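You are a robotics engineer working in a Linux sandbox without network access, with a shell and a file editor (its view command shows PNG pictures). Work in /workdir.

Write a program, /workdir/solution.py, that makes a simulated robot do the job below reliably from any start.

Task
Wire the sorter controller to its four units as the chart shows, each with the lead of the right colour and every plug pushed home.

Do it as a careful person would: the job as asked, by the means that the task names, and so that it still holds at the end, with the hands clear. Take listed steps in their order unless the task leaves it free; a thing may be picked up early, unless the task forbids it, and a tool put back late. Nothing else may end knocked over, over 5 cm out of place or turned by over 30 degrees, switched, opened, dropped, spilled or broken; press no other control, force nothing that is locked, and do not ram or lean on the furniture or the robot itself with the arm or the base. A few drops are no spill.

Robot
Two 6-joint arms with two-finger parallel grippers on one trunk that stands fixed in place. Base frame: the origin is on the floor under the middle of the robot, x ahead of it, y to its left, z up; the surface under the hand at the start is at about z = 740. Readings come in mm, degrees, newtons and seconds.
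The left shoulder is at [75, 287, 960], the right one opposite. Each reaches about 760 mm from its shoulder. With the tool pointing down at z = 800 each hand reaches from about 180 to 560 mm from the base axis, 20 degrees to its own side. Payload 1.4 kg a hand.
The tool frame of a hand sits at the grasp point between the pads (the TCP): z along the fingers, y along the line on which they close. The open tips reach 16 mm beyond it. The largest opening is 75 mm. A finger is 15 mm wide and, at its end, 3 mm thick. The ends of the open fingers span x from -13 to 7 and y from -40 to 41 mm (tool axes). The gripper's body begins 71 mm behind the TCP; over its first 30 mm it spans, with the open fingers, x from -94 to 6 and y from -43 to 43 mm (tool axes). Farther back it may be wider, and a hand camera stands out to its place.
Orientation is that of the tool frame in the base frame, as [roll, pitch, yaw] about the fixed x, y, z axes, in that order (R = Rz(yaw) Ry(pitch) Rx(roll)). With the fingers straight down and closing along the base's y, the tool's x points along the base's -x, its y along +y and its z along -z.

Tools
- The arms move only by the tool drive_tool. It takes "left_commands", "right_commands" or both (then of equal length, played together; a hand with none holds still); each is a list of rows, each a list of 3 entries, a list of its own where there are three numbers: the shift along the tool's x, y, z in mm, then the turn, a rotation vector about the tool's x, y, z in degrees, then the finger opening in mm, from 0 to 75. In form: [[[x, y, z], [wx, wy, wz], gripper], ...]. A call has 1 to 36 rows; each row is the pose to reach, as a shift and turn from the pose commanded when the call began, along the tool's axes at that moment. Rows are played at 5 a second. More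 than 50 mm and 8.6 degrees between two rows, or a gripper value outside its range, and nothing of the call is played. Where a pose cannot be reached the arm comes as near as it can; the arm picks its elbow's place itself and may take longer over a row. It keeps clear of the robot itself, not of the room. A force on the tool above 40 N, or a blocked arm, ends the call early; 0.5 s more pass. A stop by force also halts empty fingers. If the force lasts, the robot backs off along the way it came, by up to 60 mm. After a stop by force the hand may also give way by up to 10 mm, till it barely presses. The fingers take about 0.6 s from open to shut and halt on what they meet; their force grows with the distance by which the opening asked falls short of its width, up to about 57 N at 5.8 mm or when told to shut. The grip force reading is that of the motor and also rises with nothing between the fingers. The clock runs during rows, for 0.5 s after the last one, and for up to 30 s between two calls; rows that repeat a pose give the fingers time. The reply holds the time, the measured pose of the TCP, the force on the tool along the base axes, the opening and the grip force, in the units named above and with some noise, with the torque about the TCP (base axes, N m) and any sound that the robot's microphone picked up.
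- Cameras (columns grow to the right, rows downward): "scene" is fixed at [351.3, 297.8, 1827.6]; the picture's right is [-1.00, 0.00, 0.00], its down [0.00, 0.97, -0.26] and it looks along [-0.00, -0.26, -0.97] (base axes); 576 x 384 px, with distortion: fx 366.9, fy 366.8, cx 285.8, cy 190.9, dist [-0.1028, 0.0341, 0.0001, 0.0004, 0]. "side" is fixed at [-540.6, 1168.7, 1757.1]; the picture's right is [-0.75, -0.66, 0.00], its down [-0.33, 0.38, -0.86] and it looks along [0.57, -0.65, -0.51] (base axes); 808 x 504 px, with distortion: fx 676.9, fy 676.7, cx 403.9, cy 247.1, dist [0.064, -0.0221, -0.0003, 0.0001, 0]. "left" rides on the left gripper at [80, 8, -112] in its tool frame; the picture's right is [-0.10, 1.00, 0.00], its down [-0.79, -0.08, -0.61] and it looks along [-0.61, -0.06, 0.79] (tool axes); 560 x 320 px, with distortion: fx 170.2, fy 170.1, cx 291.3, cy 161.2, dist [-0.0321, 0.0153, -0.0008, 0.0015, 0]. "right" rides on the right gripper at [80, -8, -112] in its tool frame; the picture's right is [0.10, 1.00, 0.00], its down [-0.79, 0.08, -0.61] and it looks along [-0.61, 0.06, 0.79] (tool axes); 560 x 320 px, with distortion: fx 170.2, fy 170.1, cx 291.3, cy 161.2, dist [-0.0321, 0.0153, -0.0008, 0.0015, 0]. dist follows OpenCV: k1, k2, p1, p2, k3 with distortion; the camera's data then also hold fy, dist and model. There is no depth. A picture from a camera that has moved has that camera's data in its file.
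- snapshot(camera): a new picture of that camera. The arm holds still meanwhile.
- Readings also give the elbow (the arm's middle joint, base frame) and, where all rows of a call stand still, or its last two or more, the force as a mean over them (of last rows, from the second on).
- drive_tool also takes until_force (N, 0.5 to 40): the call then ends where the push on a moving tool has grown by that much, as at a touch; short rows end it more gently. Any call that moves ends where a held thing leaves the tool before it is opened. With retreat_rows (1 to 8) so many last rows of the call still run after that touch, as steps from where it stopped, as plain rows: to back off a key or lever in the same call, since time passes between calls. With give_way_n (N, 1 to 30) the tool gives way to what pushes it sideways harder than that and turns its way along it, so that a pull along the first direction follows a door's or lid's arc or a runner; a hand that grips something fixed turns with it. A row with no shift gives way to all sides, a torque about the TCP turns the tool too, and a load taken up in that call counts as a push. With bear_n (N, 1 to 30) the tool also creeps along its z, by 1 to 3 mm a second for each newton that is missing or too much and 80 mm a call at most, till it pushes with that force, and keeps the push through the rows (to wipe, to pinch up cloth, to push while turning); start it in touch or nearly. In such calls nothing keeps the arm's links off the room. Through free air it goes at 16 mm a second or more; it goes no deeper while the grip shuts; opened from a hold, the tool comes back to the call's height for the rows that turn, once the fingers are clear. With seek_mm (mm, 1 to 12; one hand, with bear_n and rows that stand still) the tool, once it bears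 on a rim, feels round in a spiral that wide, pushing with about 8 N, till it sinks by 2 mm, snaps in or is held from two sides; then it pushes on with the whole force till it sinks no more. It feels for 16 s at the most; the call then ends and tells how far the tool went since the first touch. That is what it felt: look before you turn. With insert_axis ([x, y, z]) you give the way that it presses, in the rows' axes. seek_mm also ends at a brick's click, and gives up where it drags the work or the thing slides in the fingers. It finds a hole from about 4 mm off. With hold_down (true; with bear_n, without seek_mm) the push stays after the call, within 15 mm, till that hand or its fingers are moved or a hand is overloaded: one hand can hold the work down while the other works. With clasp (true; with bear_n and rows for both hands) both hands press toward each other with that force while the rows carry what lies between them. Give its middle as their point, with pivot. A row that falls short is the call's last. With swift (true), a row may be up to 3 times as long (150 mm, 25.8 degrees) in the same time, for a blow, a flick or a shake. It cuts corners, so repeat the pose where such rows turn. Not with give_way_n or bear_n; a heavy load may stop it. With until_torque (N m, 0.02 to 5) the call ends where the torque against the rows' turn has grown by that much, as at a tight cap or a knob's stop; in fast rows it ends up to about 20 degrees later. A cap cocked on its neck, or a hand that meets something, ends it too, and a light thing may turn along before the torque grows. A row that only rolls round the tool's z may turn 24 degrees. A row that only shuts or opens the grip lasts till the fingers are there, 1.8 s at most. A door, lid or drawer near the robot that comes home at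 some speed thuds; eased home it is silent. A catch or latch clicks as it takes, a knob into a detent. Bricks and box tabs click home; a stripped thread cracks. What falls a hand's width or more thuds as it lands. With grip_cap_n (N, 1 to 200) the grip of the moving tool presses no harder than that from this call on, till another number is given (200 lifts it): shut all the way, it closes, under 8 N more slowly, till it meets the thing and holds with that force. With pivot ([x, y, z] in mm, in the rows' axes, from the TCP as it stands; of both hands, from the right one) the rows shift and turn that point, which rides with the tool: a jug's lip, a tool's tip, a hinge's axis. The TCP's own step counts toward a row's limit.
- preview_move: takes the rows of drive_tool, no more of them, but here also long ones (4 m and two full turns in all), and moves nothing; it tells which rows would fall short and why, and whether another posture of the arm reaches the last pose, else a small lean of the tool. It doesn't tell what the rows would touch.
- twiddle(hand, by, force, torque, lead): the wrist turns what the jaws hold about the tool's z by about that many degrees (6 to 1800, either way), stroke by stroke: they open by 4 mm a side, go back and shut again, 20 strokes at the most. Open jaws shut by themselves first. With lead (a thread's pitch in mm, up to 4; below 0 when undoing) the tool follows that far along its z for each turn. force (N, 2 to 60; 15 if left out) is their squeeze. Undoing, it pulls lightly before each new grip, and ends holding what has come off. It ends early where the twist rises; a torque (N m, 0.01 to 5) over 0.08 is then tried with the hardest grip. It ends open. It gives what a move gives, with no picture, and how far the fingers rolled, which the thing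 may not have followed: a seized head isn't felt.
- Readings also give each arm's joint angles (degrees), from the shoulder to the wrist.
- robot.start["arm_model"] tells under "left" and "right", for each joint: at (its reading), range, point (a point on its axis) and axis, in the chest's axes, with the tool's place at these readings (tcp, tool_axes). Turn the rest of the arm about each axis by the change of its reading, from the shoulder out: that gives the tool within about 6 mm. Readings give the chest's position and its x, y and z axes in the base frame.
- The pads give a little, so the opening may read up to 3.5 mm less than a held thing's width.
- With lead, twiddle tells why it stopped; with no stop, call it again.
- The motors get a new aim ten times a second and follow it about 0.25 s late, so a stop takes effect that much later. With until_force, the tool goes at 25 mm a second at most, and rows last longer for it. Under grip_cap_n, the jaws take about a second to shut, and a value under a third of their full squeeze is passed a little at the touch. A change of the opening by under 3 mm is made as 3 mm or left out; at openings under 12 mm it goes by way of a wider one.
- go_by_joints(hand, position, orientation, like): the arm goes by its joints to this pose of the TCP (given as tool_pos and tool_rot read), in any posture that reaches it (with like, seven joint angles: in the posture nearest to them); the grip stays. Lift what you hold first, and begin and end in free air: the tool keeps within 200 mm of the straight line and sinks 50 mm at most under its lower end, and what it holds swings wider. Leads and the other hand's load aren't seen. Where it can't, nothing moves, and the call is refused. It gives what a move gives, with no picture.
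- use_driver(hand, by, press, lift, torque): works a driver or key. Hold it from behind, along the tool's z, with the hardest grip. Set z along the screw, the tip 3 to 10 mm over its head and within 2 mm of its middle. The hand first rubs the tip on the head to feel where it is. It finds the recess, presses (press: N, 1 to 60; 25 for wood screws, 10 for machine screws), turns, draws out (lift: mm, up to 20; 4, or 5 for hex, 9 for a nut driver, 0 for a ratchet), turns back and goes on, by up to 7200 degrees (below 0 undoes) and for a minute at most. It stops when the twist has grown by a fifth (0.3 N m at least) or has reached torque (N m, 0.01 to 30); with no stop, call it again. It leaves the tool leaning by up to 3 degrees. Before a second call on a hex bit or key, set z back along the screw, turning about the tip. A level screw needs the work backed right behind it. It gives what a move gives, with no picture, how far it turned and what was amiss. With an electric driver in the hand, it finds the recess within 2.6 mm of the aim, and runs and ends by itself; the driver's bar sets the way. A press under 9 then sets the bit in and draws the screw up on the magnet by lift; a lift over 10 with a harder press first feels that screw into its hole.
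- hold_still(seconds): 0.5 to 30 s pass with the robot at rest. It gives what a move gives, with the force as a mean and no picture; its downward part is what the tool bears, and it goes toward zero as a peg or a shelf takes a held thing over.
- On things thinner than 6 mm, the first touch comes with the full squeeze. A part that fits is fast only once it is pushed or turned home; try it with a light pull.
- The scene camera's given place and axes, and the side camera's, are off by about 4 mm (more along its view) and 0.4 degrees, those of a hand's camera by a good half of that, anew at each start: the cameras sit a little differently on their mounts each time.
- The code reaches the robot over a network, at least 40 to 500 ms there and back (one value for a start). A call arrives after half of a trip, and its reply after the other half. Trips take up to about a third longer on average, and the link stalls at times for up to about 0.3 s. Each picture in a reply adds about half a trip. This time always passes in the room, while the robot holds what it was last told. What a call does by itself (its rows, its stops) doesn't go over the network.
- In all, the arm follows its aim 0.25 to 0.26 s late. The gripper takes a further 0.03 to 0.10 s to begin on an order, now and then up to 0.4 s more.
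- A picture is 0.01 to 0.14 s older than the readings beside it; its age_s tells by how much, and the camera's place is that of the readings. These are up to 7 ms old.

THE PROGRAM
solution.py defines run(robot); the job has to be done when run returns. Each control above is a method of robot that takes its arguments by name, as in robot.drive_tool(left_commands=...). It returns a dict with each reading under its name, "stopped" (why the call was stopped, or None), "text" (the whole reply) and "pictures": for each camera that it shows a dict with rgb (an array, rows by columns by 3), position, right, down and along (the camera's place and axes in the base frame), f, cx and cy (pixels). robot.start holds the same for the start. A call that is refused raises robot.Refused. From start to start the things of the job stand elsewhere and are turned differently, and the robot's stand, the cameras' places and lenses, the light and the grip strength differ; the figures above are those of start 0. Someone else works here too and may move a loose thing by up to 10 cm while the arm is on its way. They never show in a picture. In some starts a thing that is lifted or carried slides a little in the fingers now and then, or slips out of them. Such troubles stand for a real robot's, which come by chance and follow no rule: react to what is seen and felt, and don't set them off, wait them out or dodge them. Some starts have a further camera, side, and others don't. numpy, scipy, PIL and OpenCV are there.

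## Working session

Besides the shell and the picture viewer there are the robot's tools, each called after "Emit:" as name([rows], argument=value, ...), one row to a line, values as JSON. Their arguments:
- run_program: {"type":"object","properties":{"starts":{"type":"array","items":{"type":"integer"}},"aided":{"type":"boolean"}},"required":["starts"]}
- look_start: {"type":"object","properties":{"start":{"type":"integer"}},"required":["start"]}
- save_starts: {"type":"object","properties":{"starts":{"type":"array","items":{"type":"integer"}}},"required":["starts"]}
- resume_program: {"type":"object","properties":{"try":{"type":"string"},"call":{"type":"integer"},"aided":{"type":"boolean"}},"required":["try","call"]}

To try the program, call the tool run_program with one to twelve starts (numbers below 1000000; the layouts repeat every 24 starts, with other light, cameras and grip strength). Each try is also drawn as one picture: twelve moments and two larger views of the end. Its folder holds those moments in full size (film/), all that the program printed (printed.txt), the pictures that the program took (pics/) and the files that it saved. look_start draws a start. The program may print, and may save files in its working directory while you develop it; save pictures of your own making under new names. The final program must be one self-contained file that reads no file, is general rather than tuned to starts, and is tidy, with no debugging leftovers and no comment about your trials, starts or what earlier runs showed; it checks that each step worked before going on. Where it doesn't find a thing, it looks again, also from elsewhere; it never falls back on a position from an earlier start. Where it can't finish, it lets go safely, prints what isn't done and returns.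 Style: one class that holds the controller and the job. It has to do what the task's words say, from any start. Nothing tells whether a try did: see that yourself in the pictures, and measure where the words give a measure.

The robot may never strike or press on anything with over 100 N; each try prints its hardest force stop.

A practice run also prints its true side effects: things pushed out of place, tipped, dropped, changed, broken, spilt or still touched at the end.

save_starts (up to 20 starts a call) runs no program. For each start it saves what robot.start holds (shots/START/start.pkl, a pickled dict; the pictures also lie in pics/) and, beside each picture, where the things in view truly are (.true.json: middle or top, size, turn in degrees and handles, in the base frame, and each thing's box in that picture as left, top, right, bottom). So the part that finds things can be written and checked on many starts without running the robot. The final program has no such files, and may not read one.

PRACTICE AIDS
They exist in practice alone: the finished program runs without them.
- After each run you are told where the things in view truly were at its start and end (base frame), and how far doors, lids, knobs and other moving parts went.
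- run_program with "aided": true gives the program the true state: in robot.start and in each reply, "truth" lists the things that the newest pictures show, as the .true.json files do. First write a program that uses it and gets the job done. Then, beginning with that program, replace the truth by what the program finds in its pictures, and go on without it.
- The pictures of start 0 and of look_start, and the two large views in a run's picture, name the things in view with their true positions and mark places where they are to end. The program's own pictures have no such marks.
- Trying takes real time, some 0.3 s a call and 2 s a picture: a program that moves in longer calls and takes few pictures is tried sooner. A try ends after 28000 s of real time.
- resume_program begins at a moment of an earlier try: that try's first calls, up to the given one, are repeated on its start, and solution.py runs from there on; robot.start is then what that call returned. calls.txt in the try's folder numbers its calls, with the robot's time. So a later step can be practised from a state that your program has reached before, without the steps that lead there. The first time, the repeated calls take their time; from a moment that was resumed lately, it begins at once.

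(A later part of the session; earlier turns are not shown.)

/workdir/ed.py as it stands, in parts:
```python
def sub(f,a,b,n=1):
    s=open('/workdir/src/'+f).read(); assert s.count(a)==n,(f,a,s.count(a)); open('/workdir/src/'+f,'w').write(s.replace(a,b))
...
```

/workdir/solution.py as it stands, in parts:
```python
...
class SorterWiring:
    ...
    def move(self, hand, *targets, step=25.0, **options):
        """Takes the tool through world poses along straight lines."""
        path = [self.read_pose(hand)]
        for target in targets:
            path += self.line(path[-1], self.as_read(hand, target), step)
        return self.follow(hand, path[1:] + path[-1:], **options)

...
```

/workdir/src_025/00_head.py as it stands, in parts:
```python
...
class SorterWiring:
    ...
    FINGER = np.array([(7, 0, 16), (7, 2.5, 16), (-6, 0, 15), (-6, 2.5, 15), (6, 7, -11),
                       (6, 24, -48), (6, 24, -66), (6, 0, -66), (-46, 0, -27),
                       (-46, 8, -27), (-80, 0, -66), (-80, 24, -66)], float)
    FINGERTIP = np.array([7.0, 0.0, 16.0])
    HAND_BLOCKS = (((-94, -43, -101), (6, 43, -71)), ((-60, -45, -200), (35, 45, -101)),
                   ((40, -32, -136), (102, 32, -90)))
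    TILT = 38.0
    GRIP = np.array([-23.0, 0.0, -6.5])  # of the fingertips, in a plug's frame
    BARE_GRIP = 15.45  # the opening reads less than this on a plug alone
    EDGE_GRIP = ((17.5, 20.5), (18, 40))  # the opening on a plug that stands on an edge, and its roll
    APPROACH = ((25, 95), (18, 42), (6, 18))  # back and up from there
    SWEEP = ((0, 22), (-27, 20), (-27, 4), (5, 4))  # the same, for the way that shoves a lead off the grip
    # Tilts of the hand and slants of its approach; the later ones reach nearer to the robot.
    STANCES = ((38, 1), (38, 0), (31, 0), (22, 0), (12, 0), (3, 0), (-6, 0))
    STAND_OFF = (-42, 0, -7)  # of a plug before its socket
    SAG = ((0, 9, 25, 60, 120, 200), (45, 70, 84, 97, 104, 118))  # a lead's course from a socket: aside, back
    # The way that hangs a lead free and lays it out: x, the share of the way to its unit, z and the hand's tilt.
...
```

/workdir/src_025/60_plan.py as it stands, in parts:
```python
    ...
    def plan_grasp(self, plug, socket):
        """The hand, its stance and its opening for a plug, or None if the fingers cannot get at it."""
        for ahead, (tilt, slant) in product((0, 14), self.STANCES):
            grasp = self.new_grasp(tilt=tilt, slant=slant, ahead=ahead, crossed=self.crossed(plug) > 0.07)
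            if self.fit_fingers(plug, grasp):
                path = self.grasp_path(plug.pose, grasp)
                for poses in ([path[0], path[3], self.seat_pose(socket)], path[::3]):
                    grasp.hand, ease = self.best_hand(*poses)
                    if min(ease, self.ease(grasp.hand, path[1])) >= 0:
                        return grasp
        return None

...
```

Emit:
run_program(starts=[129,132,133,134,135,136,137,139,140,141,142,143], aided=true)

```text
start 129: the program ran to its end; ended at 421 s after 268 calls; force stops 0; side effects: none; picture: runs/056_start129/film.png
truly, at the start (base frame, mm): yellow lead middle [267.0, 246.0, 736.0]; yellow plug middle [391.0, 420.0, 747.0], turned -101.0 degrees; yellow plug middle [316.0, 36.0, 748.0], turned -102.0 degrees; red lead middle [379.0, 222.0, 743.0]; red plug middle [416.0, 375.0, 747.0], turned -80.0 degrees; red plug middle [465.0, 89.0, 747.0], turned -80.0 degrees; white lead middle [354.0, -214.0, 743.0]; white plug middle [429.0, -8.0, 747.0], turned -85.0 degrees; white plug middle [463.0, -396.0, 747.0], turned -85.0 degrees; blue lead middle [269.0, -158.0, 742.0]; blue plug middle [312.0, -6.0, 747.0], turned -82.0 degrees; blue plug middle [354.0, -293.0, 747.0], turned -82.0 degrees
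truly, at the end (base frame, mm): yellow lead middle [348.0, 165.0, 755.0]; yellow plug middle [476.0, 295.0, 778.0], turned -90.0 degrees; yellow plug middle [475.0, 30.0, 778.0], turned -90.0 degrees; red lead middle [393.0, 60.0, 768.0]; red plug middle [474.0, 190.0, 778.0], turned -91.0 degrees; red plug middle [474.0, -70.0, 778.0], turned -90.0 degrees; white lead middle [347.0, -65.0, 756.0]; white plug middle [474.0, 80.0, 778.0], turned -90.0 degrees; white plug middle [474.0, -180.0, 778.0], turned -90.0 degrees; blue lead middle [400.0, -153.0, 759.0]; blue plug middle [475.0, -20.0, 778.0], turned -90.0 degrees; blue plug middle [475.0, -285.0, 778.0], turned -90.0 degrees; bearing ball middle [397.0, -613.0, 761.0], turned -90.0 degrees; bearing ball middle [439.0, -613.0, 761.0], turned -90.0 degrees; sorting cup middle [493.0, -535.0, 762.0], turned -90.0 degrees; bearing ball middle [397.0, -655.0, 761.0], turned -90.0 degrees
All eight plugs are home.

start 132: the program ran to its end; ended at 389 s after 236 calls; force stops 0; side effects: none; picture: runs/056_start132/film.png
truly, at the start (base frame, mm): yellow lead middle [305.0, 224.0, 717.0]; yellow plug middle [398.0, 406.0, 749.0], turned -92.0 degrees; yellow plug middle [382.0, 33.0, 749.0], turned -95.0 degrees; red lead middle [410.0, 169.0, 743.0]; red plug middle [439.0, 324.0, 747.0], turned -77.0 degrees; red plug middle [504.0, 41.0, 747.0], turned -77.0 degrees; white lead middle [338.0, -176.0, 743.0]; white plug middle [455.0, -2.0, 747.0], turned -102.0 degrees; white plug middle [398.0, -380.0, 747.0], turned -97.0 degrees; blue lead middle [421.0, -234.0, 743.0]; blue plug middle [482.0, -88.0, 747.0], turned -89.0 degrees; blue plug middle [489.0, -378.0,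 747.0], turned -89.0 degrees
truly, at the end (base frame, mm): yellow lead middle [398.0, 160.0, 757.0]; yellow plug middle [526.0, 295.0, 778.0], turned -90.0 degrees; yellow plug middle [525.0, 30.0, 778.0], turned -90.0 degrees; red lead middle [446.0, 59.0, 758.0]; red plug middle [524.0, 190.0, 777.0], turned -90.0 degrees; red plug middle [524.0, -70.0, 778.0], turned -90.0 degrees; white lead middle [397.0, -49.0, 755.0]; white plug middle [524.0, 80.0, 778.0], turned -90.0 degrees; white plug middle [523.0, -180.0, 778.0], turned -90.0 degrees; blue lead middle [449.0, -153.0, 759.0]; blue plug middle [525.0, -20.0, 778.0], turned -90.0 degrees; blue plug middle [525.0, -285.0, 778.0], turned -90.0 degrees; bearing ball middle [447.0, -613.0, 761.0], turned -90.0 degrees; bearing ball middle [489.0, -613.0, 761.0], turned -90.0 degrees; sorting cup middle [543.0, -535.0, 762.0], turned -90.0 degrees; bearing ball middle [447.0, -655.0, 761.0], turned -90.0 degrees
All eight plugs are home.

start 133: the program ran to its end; ended at 389 s after 242 calls; force stops 0; side effects: none; picture: runs/056_start133/film.png
truly, at the start (base frame, mm): yellow lead middle [364.0, 241.0, 744.0]; yellow plug middle [466.0, 428.0, 747.0], turned -94.0 degrees; yellow plug middle [445.0, 39.0, 747.0], turned -95.0 degrees; red lead middle [395.0, 250.0, 743.0]; red plug middle [515.0, 353.0, 747.0], turned -116.0 degrees; red plug middle [390.0, 97.0, 748.0], turned -111.0 degrees; white lead middle [296.0, -212.0, 743.0]; white plug middle [375.0, -14.0, 747.0], turned -88.0 degrees; white plug middle [392.0, -404.0, 747.0], turned -88.0 degrees; blue lead middle [327.0, -240.0, 743.0]; blue plug middle [350.0, -83.0, 747.0], turned -74.0 degrees; blue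 plug middle [428.0, -362.0, 747.0], turned -74.0 degrees
truly, at the end (base frame, mm): yellow lead middle [348.0, 161.0, 755.0]; yellow plug middle [476.0, 295.0, 778.0], turned -90.0 degrees; yellow plug middle [475.0, 30.0, 778.0], turned -90.0 degrees; red lead middle [396.0, 59.0, 759.0]; red plug middle [473.0, 190.0, 777.0], turned -90.0 degrees; red plug middle [473.0, -70.0, 778.0], turned -90.0 degrees; white lead middle [347.0, -48.0, 756.0]; white plug middle [474.0, 80.0, 778.0], turned -90.0 degrees; white plug middle [474.0, -180.0, 778.0], turned -90.0 degrees; blue lead middle [399.0, -153.0, 758.0]; blue plug middle [475.0, -20.0, 778.0], turned -90.0 degrees; blue plug middle [475.0, -285.0, 778.0], turned -89.0 degrees; bearing ball middle [397.0, -613.0, 761.0], turned -90.0 degrees; sorting cup middle [493.0, -535.0, 762.0], turned -90.0 degrees; bearing ball middle [439.0, -613.0, 761.0], turned -90.0 degrees; bearing ball middle [397.0, -655.0, 761.0], turned -90.0 degrees
All eight plugs are home.

start 134: the program ran to its end; ended at 424 s after 274 calls; force stops 0; side effects: none; picture: runs/056_start134/film.png
truly, at the start (base frame, mm): yellow lead middle [311.0, 210.0, 743.0]; yellow plug middle [384.0, 411.0, 747.0], turned -85.0 degrees; yellow plug middle [415.0, 22.0, 747.0], turned -85.0 degrees; red lead middle [468.0, 325.0, 743.0]; red plug middle [583.0, 432.0, 747.0], turned -114.0 degrees; red plug middle [466.0, 167.0, 747.0], turned -114.0 degrees; white lead middle [336.0, -221.0, 743.0]; white plug middle [443.0, -36.0, 747.0], turned -96.0 degrees; white plug middle [403.0, -424.0, 747.0], turned -96.0 degrees; blue lead middle [364.0, -241.0, 743.0]; blue plug middle [428.0, -96.0, 747.0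], turned -90.0 degrees; blue plug middle [428.0, -386.0, 747.0], turned -90.0 degrees; wiring chart middle [712.0, -118.0, 873.0], turned -101.0 degrees
truly, at the end (base frame, mm): yellow lead middle [348.0, 163.0, 754.0]; yellow plug middle [476.0, 295.0, 778.0], turned -90.0 degrees; yellow plug middle [475.0, 30.0, 778.0], turned -90.0 degrees; red lead middle [393.0, 60.0, 768.0]; red plug middle [474.0, 190.0, 778.0], turned -90.0 degrees; red plug middle [474.0, -70.0, 778.0], turned -90.0 degrees; white lead middle [347.0, -54.0, 755.0]; white plug middle [474.0, 80.0, 778.0], turned -90.0 degrees; white plug middle [474.0, -180.0, 778.0], turned -90.0 degrees; blue lead middle [398.0, -152.0, 758.0]; blue plug middle [475.0, -20.0, 778.0], turned -90.0 degrees; blue plug middle [475.0, -285.0, 778.0], turned -90.0 degrees; bearing ball middle [397.0, -613.0, 761.0], turned -90.0 degrees; bearing ball middle [439.0, -613.0, 761.0], turned -90.0 degrees; sorting cup middle [493.0, -535.0, 762.0], turned -90.0 degrees; bearing ball middle [397.0, -655.0, 761.0], turned -90.0 degrees
All eight plugs are home.

start 135: the program ran to its end; ended at 419 s after 248 calls; force stops 0; side effects: none; picture: runs/056_start135/film.png
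truly, at the start (base frame, mm): yellow lead middle [260.0, 245.0, 720.0]; yellow plug middle [369.0, 421.0, 747.0], turned -98.0 degrees; yellow plug middle [311.0, 32.0, 751.0], turned -113.0 degrees; red lead middle [336.0, 225.0, 743.0]; red plug middle [384.0, 376.0, 747.0], turned -84.0 degrees; red plug middle [414.0, 87.0, 747.0], turned -84.0 degrees; white lead middle [392.0, -161.0, 743.0]; white plug middle [457.0, 43.0, 747.0], turned -84.0 degrees; white plug middle [500.0, -345.0, 747.0], turned -84.0 degrees; blue lead middle [312.0, -173.0, 743.0]; blue plug middle [400.0, -41.0, 747.0], turned -100.0 degrees; blue plug middle [351.0, -327.0, 747.0], turned -100.0 degrees
truly, at the end (base frame, mm): yellow lead middle [348.0, 160.0, 757.0]; yellow plug middle [476.0, 295.0, 778.0], turned -90.0 degrees; yellow plug middle [475.0, 30.0, 778.0], turned -90.0 degrees; red lead middle [393.0, 60.0, 765.0]; red plug middle [474.0, 190.0, 778.0], turned -90.0 degrees; red plug middle [473.0, -70.0, 778.0], turned -90.0 degrees; white lead middle [347.0, -56.0, 755.0]; white plug middle [474.0, 80.0, 778.0], turned -90.0 degrees; white plug middle [474.0, -180.0, 778.0], turned -90.0 degrees; blue lead middle [400.0, -153.0, 759.0]; blue plug middle [475.0, -20.0, 778.0], turned -90.0 degrees; blue plug middle [475.0, -285.0, 778.0], turned -90.0 degrees; bearing ball middle [397.0, -613.0, 761.0], turned -90.0 degrees; bearing ball middle [439.0, -613.0, 761.0], turned -90.0 degrees; sorting cup middle [493.0, -535.0, 762.0], turned -90.0 degrees; bearing ball middle [397.0, -655.0, 761.0], turned -90.0 degrees
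All eight plugs are home.

start 136: the program ran to its end; ended at 399 s after 249 calls; force stops 0; side effects: none; picture: runs/056_start136/film.png
truly, at the start (base frame, mm): yellow lead middle [347.0, 290.0, 743.0]; yellow plug middle [468.0, 467.0, 747.0], turned -100.0 degrees; yellow plug middle [403.0, 82.0, 747.0], turned -100.0 degrees; red lead middle [408.0, 210.0, 748.0]; red plug middle [470.0, 353.0, 747.0], turned -91.0 degrees; red plug middle [465.0, 63.0, 747.0], turned -91.0 degrees; white lead middle [374.0, -47.0, 743.0]; white plug middle [482.0, 137.0, 747.0], turned -96.0 degrees; white plug middle [439.0, -250.0, 747.0], turned -96.0 degrees; blue lead middle [453.0, -218.0, 743.0]; blue plug middle [501.0, -68.0, 747.0], turned -84.0 degrees; blue plug middle [530.0, -356.0, 747.0], turned -84.0 degrees
truly, at the end (base frame, mm): yellow lead middle [398.0, 212.0, 757.0]; yellow plug middle [526.0, 345.0, 778.0], turned -90.0 degrees; yellow plug middle [525.0, 80.0, 778.0], turned -90.0 degrees; red lead middle [445.0, 112.0, 769.0]; red plug middle [524.0, 240.0, 777.0], turned -90.0 degrees; red plug middle [523.0, -20.0, 777.0], turned -90.0 degrees; white lead middle [397.0, -2.0, 754.0]; white plug middle [524.0, 130.0, 778.0], turned -90.0 degrees; white plug middle [523.0, -130.0, 778.0], turned -90.0 degrees; blue lead middle [449.0, -102.0, 758.0]; blue plug middle [525.0, 30.0, 778.0], turned -90.0 degrees; blue plug middle [525.0, -235.0, 778.0], turned -90.0 degrees; bearing ball middle [447.0, -563.0, 761.0], turned -90.0 degrees; bearing ball middle [447.0, -605.0, 761.0], turned -90.0 degrees; bearing ball middle [489.0, -563.0, 761.0], turned -90.0 degrees; ball rest middle [468.0, -605.0, 747.0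], turned -90.0 degrees
All eight plugs are home.

start 137: the program ran to its end; ended at 395 s after 244 calls; force stops 0; side effects: none; picture: runs/056_start137/film.png
truly, at the start (base frame, mm): yellow lead middle [370.0, 317.0, 743.0]; yellow plug middle [473.0, 503.0, 747.0], turned -94.0 degrees; yellow plug middle [441.0, 114.0, 747.0], turned -95.0 degrees; red lead middle [320.0, 243.0, 744.0]; red plug middle [442.0, 336.0, 747.0], turned -122.0 degrees; red plug middle [316.0, 89.0, 747.0], turned -112.0 degrees; white lead middle [315.0, -31.0, 743.0]; white plug middle [409.0, 165.0, 747.0], turned -96.0 degrees; white plug middle [372.0, -223.0, 747.0], turned -96.0 degrees; blue lead middle [358.0, -180.0, 743.0]; blue plug middle [377.0, -17.0, 747.0], turned -71.0 degrees; blue plug middle [473.0, -291.0, 747.0], turned -71.0 degrees
truly, at the end (base frame, mm): yellow lead middle [348.0, 267.0, 755.0]; yellow plug middle [476.0, 395.0, 778.0], turned -90.0 degrees; yellow plug middle [476.0, 130.0, 778.0], turned -90.0 degrees; red lead middle [393.0, 159.0, 765.0]; red plug middle [474.0, 290.0, 777.0], turned -90.0 degrees; red plug middle [474.0, 30.0, 778.0], turned -90.0 degrees; white lead middle [360.0, 18.0, 756.0]; white plug middle [474.0, 180.0, 778.0], turned -90.0 degrees; white plug middle [474.0, -80.0, 778.0], turned -90.0 degrees; blue lead middle [394.0, -57.0, 764.0]; blue plug middle [475.0, 80.0, 778.0], turned -90.0 degrees; blue plug middle [475.0, -185.0, 778.0], turned -90.0 degrees; bearing ball middle [397.0, -513.0, 761.0], turned -90.0 degrees; bearing ball middle [397.0, -555.0, 761.0], turned -90.0 degrees; bearing ball middle [439.0, -513.0, 761.0], turned -90.0 degrees; bearing ball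 middle [439.0, -555.0, 761.0], turned -90.0 degrees
All eight plugs are home.

start 139: the program ran to its end; ended at 404 s after 257 calls; force stops 0; side effects: none; picture: runs/056_start139/film.png
truly, at the start (base frame, mm): yellow lead middle [363.0, 182.0, 743.0]; yellow plug middle [435.0, 384.0, 747.0], turned -85.0 degrees; yellow plug middle [468.0, -5.0, 747.0], turned -85.0 degrees; red lead middle [421.0, 200.0, 743.0]; red plug middle [477.0, 347.0, 747.0], turned -87.0 degrees; red plug middle [490.0, 58.0, 747.0], turned -87.0 degrees; white lead middle [329.0, -224.0, 741.0]; white plug middle [460.0, -56.0, 747.0], turned -104.0 degrees; white plug middle [366.0, -434.0, 747.0], turned -104.0 degrees; blue lead middle [461.0, -319.0, 743.0]; blue plug middle [463.0, -160.0, 747.0], turned -67.0 degrees; blue plug middle [577.0, -427.0, 747.0], turned -67.0 degrees; hand wheel middle [418.0, 735.0, 748.0], turned -90.0 degrees; scrap tray middle [608.0, 530.0, 755.0], turned -90.0 degrees
truly, at the end (base frame, mm): yellow lead middle [399.0, 121.0, 754.0]; yellow plug middle [526.0, 245.0, 778.0], turned -90.0 degrees; yellow plug middle [525.0, -20.0, 778.0], turned -90.0 degrees; red lead middle [442.0, 11.0, 763.0]; red plug middle [523.0, 140.0, 777.0], turned -90.0 degrees; red plug middle [523.0, -120.0, 778.0], turned -91.0 degrees; white lead middle [397.0, -100.0, 756.0]; white plug middle [523.0, 30.0, 777.0], turned -91.0 degrees; white plug middle [524.0, -230.0, 778.0], turned -90.0 degrees; blue lead middle [449.0, -203.0, 760.0]; blue plug middle [525.0, -70.0, 778.0], turned -90.0 degrees; blue plug middle [525.0, -335.0, 778.0], turned -90.0 degrees; bearing ball middle [447.0, -663.0, 761.0], turned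 -90.0 degrees; sorting cup middle [543.0, -585.0, 762.0], turned -90.0 degrees; bearing ball middle [489.0, -663.0, 761.0], turned -90.0 degrees; bearing ball middle [447.0, -705.0, 761.0], turned -90.0 degrees
All eight plugs are home.

start 140: the program ran to its end; ended at 491 s after 255 calls; force stops 0; side effects: none; picture: runs/056_start140/film.png
truly, at the start (base frame, mm): yellow lead middle [335.0, 225.0, 743.0]; yellow plug middle [429.0, 418.0, 747.0], turned -91.0 degrees; yellow plug middle [419.0, 28.0, 747.0], turned -91.0 degrees; red lead middle [422.0, 160.0, 743.0]; red plug middle [455.0, 314.0, 747.0], turned -79.0 degrees; red plug middle [513.0, 30.0, 747.0], turned -79.0 degrees; white lead middle [362.0, -220.0, 743.0]; white plug middle [472.0, -37.0, 747.0], turned -97.0 degrees; white plug middle [426.0, -424.0, 747.0], turned -97.0 degrees; blue lead middle [374.0, -226.0, 743.0]; blue plug middle [438.0, -81.0, 747.0], turned -90.0 degrees; blue plug middle [440.0, -371.0, 747.0], turned -90.0 degrees
truly, at the end (base frame, mm): yellow lead middle [398.0, 169.0, 755.0]; yellow plug middle [526.0, 295.0, 778.0], turned -90.0 degrees; yellow plug middle [525.0, 30.0, 778.0], turned -90.0 degrees; red lead middle [444.0, 59.0, 764.0]; red plug middle [524.0, 190.0, 778.0], turned -90.0 degrees; red plug middle [524.0, -70.0, 778.0], turned -90.0 degrees; white lead middle [451.0, -72.0, 759.0]; white plug middle [524.0, 80.0, 778.0], turned -90.0 degrees; white plug middle [524.0, -180.0, 778.0], turned -90.0 degrees; blue lead middle [449.0, -152.0, 758.0]; blue plug middle [525.0, -20.0, 778.0], turned -90.0 degrees; blue plug middle [525.0, -285.0, 778.0], turned -90.0 degrees; bearing ball middle [447.0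, -613.0, 761.0], turned -90.0 degrees; bearing ball middle [489.0, -613.0, 761.0], turned -90.0 degrees; bearing ball middle [447.0, -655.0, 761.0], turned -90.0 degrees; sorting cup middle [543.0, -535.0, 762.0], turned -90.0 degrees
All eight plugs are home.

start 141: the program ran to its end; ended at 457 s after 257 calls; force stops 0; side effects: none; picture: runs/056_start141/film.png
truly, at the start (base frame, mm): yellow lead middle [402.0, 199.0, 743.0]; yellow plug middle [526.0, 373.0, 747.0], turned -101.0 degrees; yellow plug middle [453.0, -10.0, 747.0], turned -101.0 degrees; red lead middle [423.0, 202.0, 743.0]; red plug middle [525.0, 323.0, 747.0], turned -107.0 degrees; red plug middle [442.0, 45.0, 747.0], turned -107.0 degrees; white lead middle [338.0, -317.0, 742.0]; white plug middle [380.0, -107.0, 747.0], turned -77.0 degrees; white plug middle [466.0, -488.0, 747.0], turned -77.0 degrees; blue lead middle [444.0, -326.0, 743.0]; blue plug middle [477.0, -171.0, 747.0], turned -78.0 degrees; blue plug middle [537.0, -455.0, 747.0], turned -78.0 degrees; hand wheel middle [418.0, 735.0, 748.0], turned -90.0 degrees; scrap tray middle [608.0, 530.0, 755.0], turned -90.0 degrees
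truly, at the end (base frame, mm): yellow lead middle [435.0, 66.0, 758.0]; yellow plug middle [525.0, 245.0, 778.0], turned -90.0 degrees; yellow plug middle [525.0, -21.0, 778.0], turned -88.0 degrees; red lead middle [446.0, 10.0, 758.0]; red plug middle [524.0, 140.0, 778.0], turned -90.0 degrees; red plug middle [523.0, -120.0, 777.0], turned -90.0 degrees; white lead middle [397.0, -99.0, 755.0]; white plug middle [523.0, 30.0, 778.0], turned -90.0 degrees; white plug middle [524.0, -230.0, 778.0], turned -90.0 degrees; blue lead middle [449.0, -203.0, 759.0]; blue plug middle [525.0, -70.0, 778.0], turned -90.0 degrees; blue plug middle [525.0, -335.0, 778.0], turned -90.0 degrees; bearing ball middle [447.0, -663.0, 761.0], turned -90.0 degrees; sorting cup middle [543.0, -585.0, 762.0], turned -90.0 degrees; bearing ball middle [489.0, -663.0, 761.0], turned -90.0 degrees; bearing ball middle [447.0, -705.0, 761.0], turned -90.0 degrees
All eight plugs are home.

start 142: the program ran to its end; ended at 432 s after 272 calls; force stops 1, the hardest at 40 N; side effects: none; picture: runs/056_start142/film.png
truly, at the start (base frame, mm): yellow lead middle [305.0, 229.0, 711.0]; yellow plug middle [392.0, 409.0, 750.0], turned -93.0 degrees; yellow plug middle [373.0, 22.0, 750.0], turned -111.0 degrees; red lead middle [485.0, 258.0, 743.0]; red plug middle [607.0, 359.0, 747.0], turned -117.0 degrees; red plug middle [476.0, 100.0, 747.0], turned -117.0 degrees; white lead middle [392.0, -253.0, 743.0]; white plug middle [423.0, -28.0, 747.0], turned -74.0 degrees; white plug middle [532.0, -402.0, 747.0], turned -74.0 degrees; blue lead middle [396.0, -225.0, 743.0]; blue plug middle [477.0, -88.0, 747.0], turned -96.0 degrees; blue plug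 middle [444.0, -376.0, 747.0], turned -96.0 degrees
truly, at the end (base frame, mm): yellow lead middle [400.0, 155.0, 755.0]; yellow plug middle [526.0, 295.0, 778.0], turned -90.0 degrees; yellow plug middle [525.0, 30.0, 778.0], turned -89.0 degrees; red lead middle [443.0, 59.0, 766.0]; red plug middle [524.0, 190.0, 778.0], turned -90.0 degrees; red plug middle [523.0, -70.0, 778.0], turned -89.0 degrees; white lead middle [399.0, -72.0, 756.0]; white plug middle [524.0, 80.0, 778.0], turned -90.0 degrees; white plug middle [524.0, -180.0, 778.0], turned -90.0 degrees; blue lead middle [447.0, -151.0, 764.0]; blue plug middle [525.0, -20.0, 778.0], turned -91.0 degrees; blue plug middle [525.0, -285.0, 778.0], turned -91.0 degrees; bearing ball middle [447.0, -613.0, 761.0], turned -90.0 degrees; bearing ball middle [489.0, -613.0, 761.0], turned -90.0 degrees; sorting cup middle [543.0, -535.0, 762.0], turned -90.0 degrees; bearing ball middle [447.0, -655.0, 761.0], turned -90.0 degrees
All eight plugs are home.

start 143: the program ran to its end; ended at 430 s after 224 calls; force stops 0; side effects: none; picture: runs/056_start143/film.png
truly, at the start (base frame, mm): yellow lead middle [347.0, 209.0, 743.0]; yellow plug middle [416.0, 411.0, 747.0], turned -84.0 degrees; yellow plug middle [455.0, 23.0, 747.0], turned -84.0 degrees; red lead middle [365.0, 206.0, 743.0]; red plug middle [387.0, 362.0, 747.0], turned -75.0 degrees; red plug middle [464.0, 82.0, 747.0], turned -75.0 degrees; white lead middle [320.0, -221.0, 743.0]; white plug middle [418.0, -31.0, 747.0], turned -93.0 degrees; white plug middle [396.0, -420.0, 747.0], turned -93.0 degrees; blue lead middle [432.0, -277.0, 743.0]; blue plug middle [445.0, -119.0, 747.0], turned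 -70.0 degrees; blue plug middle [542.0, -392.0, 747.0], turned -70.0 degrees
truly, at the end (base frame, mm): yellow lead middle [348.0, 169.0, 756.0]; yellow plug middle [475.0, 295.0, 778.0], turned -90.0 degrees; yellow plug middle [476.0, 30.0, 778.0], turned -90.0 degrees; red lead middle [394.0, 60.0, 763.0]; red plug middle [474.0, 190.0, 778.0], turned -90.0 degrees; red plug middle [473.0, -70.0, 778.0], turned -92.0 degrees; white lead middle [347.0, -49.0, 756.0]; white plug middle [474.0, 80.0, 778.0], turned -90.0 degrees; white plug middle [474.0, -180.0, 778.0], turned -90.0 degrees; blue lead middle [399.0, -153.0, 759.0]; blue plug middle [476.0, -20.0, 778.0], turned -90.0 degrees; blue plug middle [475.0, -285.0, 778.0], turned -90.0 degrees; bearing ball middle [397.0, -613.0, 761.0], turned -90.0 degrees; sorting cup middle [493.0, -535.0, 762.0], turned -90.0 degrees; bearing ball middle [439.0, -613.0, 761.0], turned -90.0 degrees; bearing ball middle [397.0, -655.0, 761.0], turned -90.0 degrees
All eight plugs are home.
```

```bash
cd /workdir && python3 - <<'EOF'
from ed import *
sub('60_plan.py',"product((0, 14), self.STANCES)","product((0, self.FRONT_GRIP), self.STANCES)")
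sub('00_head.py',"    BARE_GRIP = 15.45","    FRONT_GRIP = 14  # so much farther ahead for a plug whose rear lies against another\n    BARE_GRIP = 15.45")
EOF
python3 mk.py && python3 t_tidy.py; cp -r src src_026; tail -22 solution.py; grep -n "#" solution.py | grep -v -- "-----" | cut -c1-150; sed -n '/def lay_afresh/,/def handle/p;/def unplug/,/the job/p' solution.py; python3 -m pyflakes solution.py 2>&1 | head -3
```

```text
1666 lines
left 1266             return np.log(self.cross_edges(view, fit[0]) + 0.025).sum() + fit[1] - odds
unused __init__
local plug_edges {'_reach'}
size fit 33
            if socket in self.seated:
                self.push_again(socket)
        return bool(doubtful)

    def wire(self):
        try:
            if self.find_bench():
                self.fill_sockets()
                if self.firm_up():
                    self.fill_sockets()
            for hand in self.HANDS:
                self.park(hand)
        except self.robot.Refused as refusal:
            print("A move was refused:", refusal)
            for hand in self.HANDS:
                self.let_go(hand)
        undone = [socket for socket in self.SOCKETS if not self.is_home(socket)]
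        print("Not plugged home: " + ", ".join(undone) if undone else "All eight plugs are home.")


def run(robot):
    SorterWiring(robot).wire()
26:    # Boxes: middle along the row, width, depth, height, colour.
36:    # A plug's frame lies in the middle of its body's front, with x along its pin.
41:    # Corners of a finger in the tool frame, y counted from its pad.
49:    GRIP = np.array([-23.0, 0.0, -6.5])  # of the fingertips, in a plug's frame
50:    FRONT_GRIP = 14  # so much farther ahead for a plug whose rear lies against another
51:    BARE_GRIP = 15.45  # the opening reads less than this on a plug alone
52:    EDGE_GRIP = ((17.5, 20.5), (18, 40))  # the opening on a plug that stands on an edge, and its roll
53:    APPROACH = ((25, 95), (18, 42), (6, 18))  # back and up from there
54:    SWEEP = ((0, 22), (-27, 20), (-27, 4), (5, 4))  # the same, for the way that shoves a lead off the grip
55:    # Tilts of the hand and slants of its approach; the later ones reach nearer to the robot.
57:    STAND_OFF = (-42, 0, -7)  # of a plug before its socket
58:    SAG = ((0, 9, 25, 60, 120, 200), (45, 70, 84, 97, 104, 118))  # a lead's course from a socket: aside, back
59:    # The way that hangs a lead free and lays it out: x, the share of the way to its unit, z and the hand's tilt.
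63:    ROBOT_FRONT = (162.0, 905.0)  # x and top of the robot's own frame, in the base frame
64:    # The hand stays out of the bench behind the row and beyond its ends, where other things stand.
68:    HOME = 1.2  # a plug that stands out farther than this is not home
69:    SNUG = 0.65  # beyond this it gets one more push at the end
75:    # How far each joint trails its command: with the way it turns, and regardless of it.
77:    STIFFNESS = np.array([80.0, 80, 80, 10, 10, 10])  # N m for each radian
78:    MOST_GIVE = 43.0  # if the hand is bent farther from its command, the arm counts as blocked
87:        self.seated = {}  # how far the plug in each filled socket stands out
88:        self.latched = set()  # the sockets that were heard to snap
89:        self.waits_for = {}  # for whose sake a socket was emptied again
92:        self.tried_at = {socket: [] for socket in self.SOCKETS}  # where its plug lay at earlier tries
93:        self.pushed_from = {socket: [] for socket in self.SOCKETS}  # how far it stood out before each push
1200:        if width() > self.BARE_GRIP:  # a lead is under the fingers or between them
1204:        if width() > self.BARE_GRIP:  # it lies alongside; the fingers can shut above it
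1461:            if np.abs(trim).max() > 8:  # a lead holds the hand back
    def unplug(self, socket, onward=()):
        """Takes a plug out again and lays it aside, by way of the given poses of the tool."""
        hand, grip = self.take_seated(socket, self.TILT, onward)
        if grip is not None:
            pin = grip @ self.pose((self.PIN[self.colour_of(socket)], 0, 0))
            for force in (14, 21, 28):
                if not self.push(hand, pin, socket, -force) or self.pin_place(hand, pin, socket)[0] < -4:
                    break
            self.draw_back(hand, grip, socket)
            plug = SimpleNamespace(colour=self.colour_of(socket), pose=self.tool(hand) @ grip)
            if self.holds_plug(hand) and plug.pose[0, 3] < -20:
                if onward:
                    self.move(hand, *onward, step=16)
                self.put_down(hand, grip, plug, socket, crossed=not onward)
            else:
                self.let_go(hand)
        self.heard.discard("pop")
        self.latched.discard(socket)
        self.inspect(self.SOCKETS[socket])

    # ------------------------------------------------------------------ the job
    def lay_afresh(self, socket):
        """Gets back a plug that is lost or tangled: lifts the other end until the lead hangs free, and lays it out."""
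        end, outer = self.other_end(socket), self.CHART[self.colour_of(socket)][1]
        if end not in self.seated or self.layings[outer] >= self.MOST_LAYINGS:
            return False
        self.layings[outer] += 1
        self.failures[socket] = 0
        shift = self.SOCKETS[outer] - self.SOCKETS[end]
        self.unplug(end, [self.hand_pose((x, self.SOCKETS[end] + share * shift, z), 0, tilt)
                          for x, share, z, tilt in self.HOIST])
        return True

    def rescue(self, socket, plug):
        """Gets at a plug that cannot be taken, by its lead or by unplugging another one; tells whether it helped."""
        self.misses[socket] = 0
        self.rescues[socket] += 1
        if self.rescues[socket] % 5 == 0 and self.lay_afresh(socket):
            return True
        above = min(self.seated, key=lambda other: self.lane_gap(other, plug.pose), default=None)
        if self.rescues[socket] % 2 == 0 and above and self.lane_gap(above, plug.pose) < 45:
            self.waits_for[above] = socket
            self.unplug(above)
            return above not in self.seated and self.rescues[socket] < 5
        return self.haul(plug, socket) and self.rescues[socket] < 3

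    def handle(self, socket, plug, plug_in):
python3.13: No module named pyflakes
```

```bash
cd /workdir && python3 - <<'EOF'
from ed import *
sub('80_job.py',"""                if onward:
                    self.move(hand, *onward, step=16)
""","""                if onward and not self.move(hand, *onward, step=16):
                    self.move(hand, onward[-1], step=16)
""")
EOF
python3 mk.py && python3 t_tidy.py; rm -r src_026; cp -r src src_026; cp solution.py v/final_026.py; md5sum solution.py; grep -nE "open\(|pickle|truth|import " solution.py
```

```text
1666 lines
left 1266             return np.log(self.cross_edges(view, fit[0]) + 0.025).sum() + fit[1] - odds
unused __init__
local plug_edges {'_reach'}
size fit 33
813123c2fbc972567ede129a45ca499f  solution.py
8:from collections import Counter, defaultdict
9:from itertools import product
10:from types import SimpleNamespace
12:import cv2
13:import numpy as np
14:from scipy.linalg import expm
15:from scipy.spatial.transform import Rotation
```

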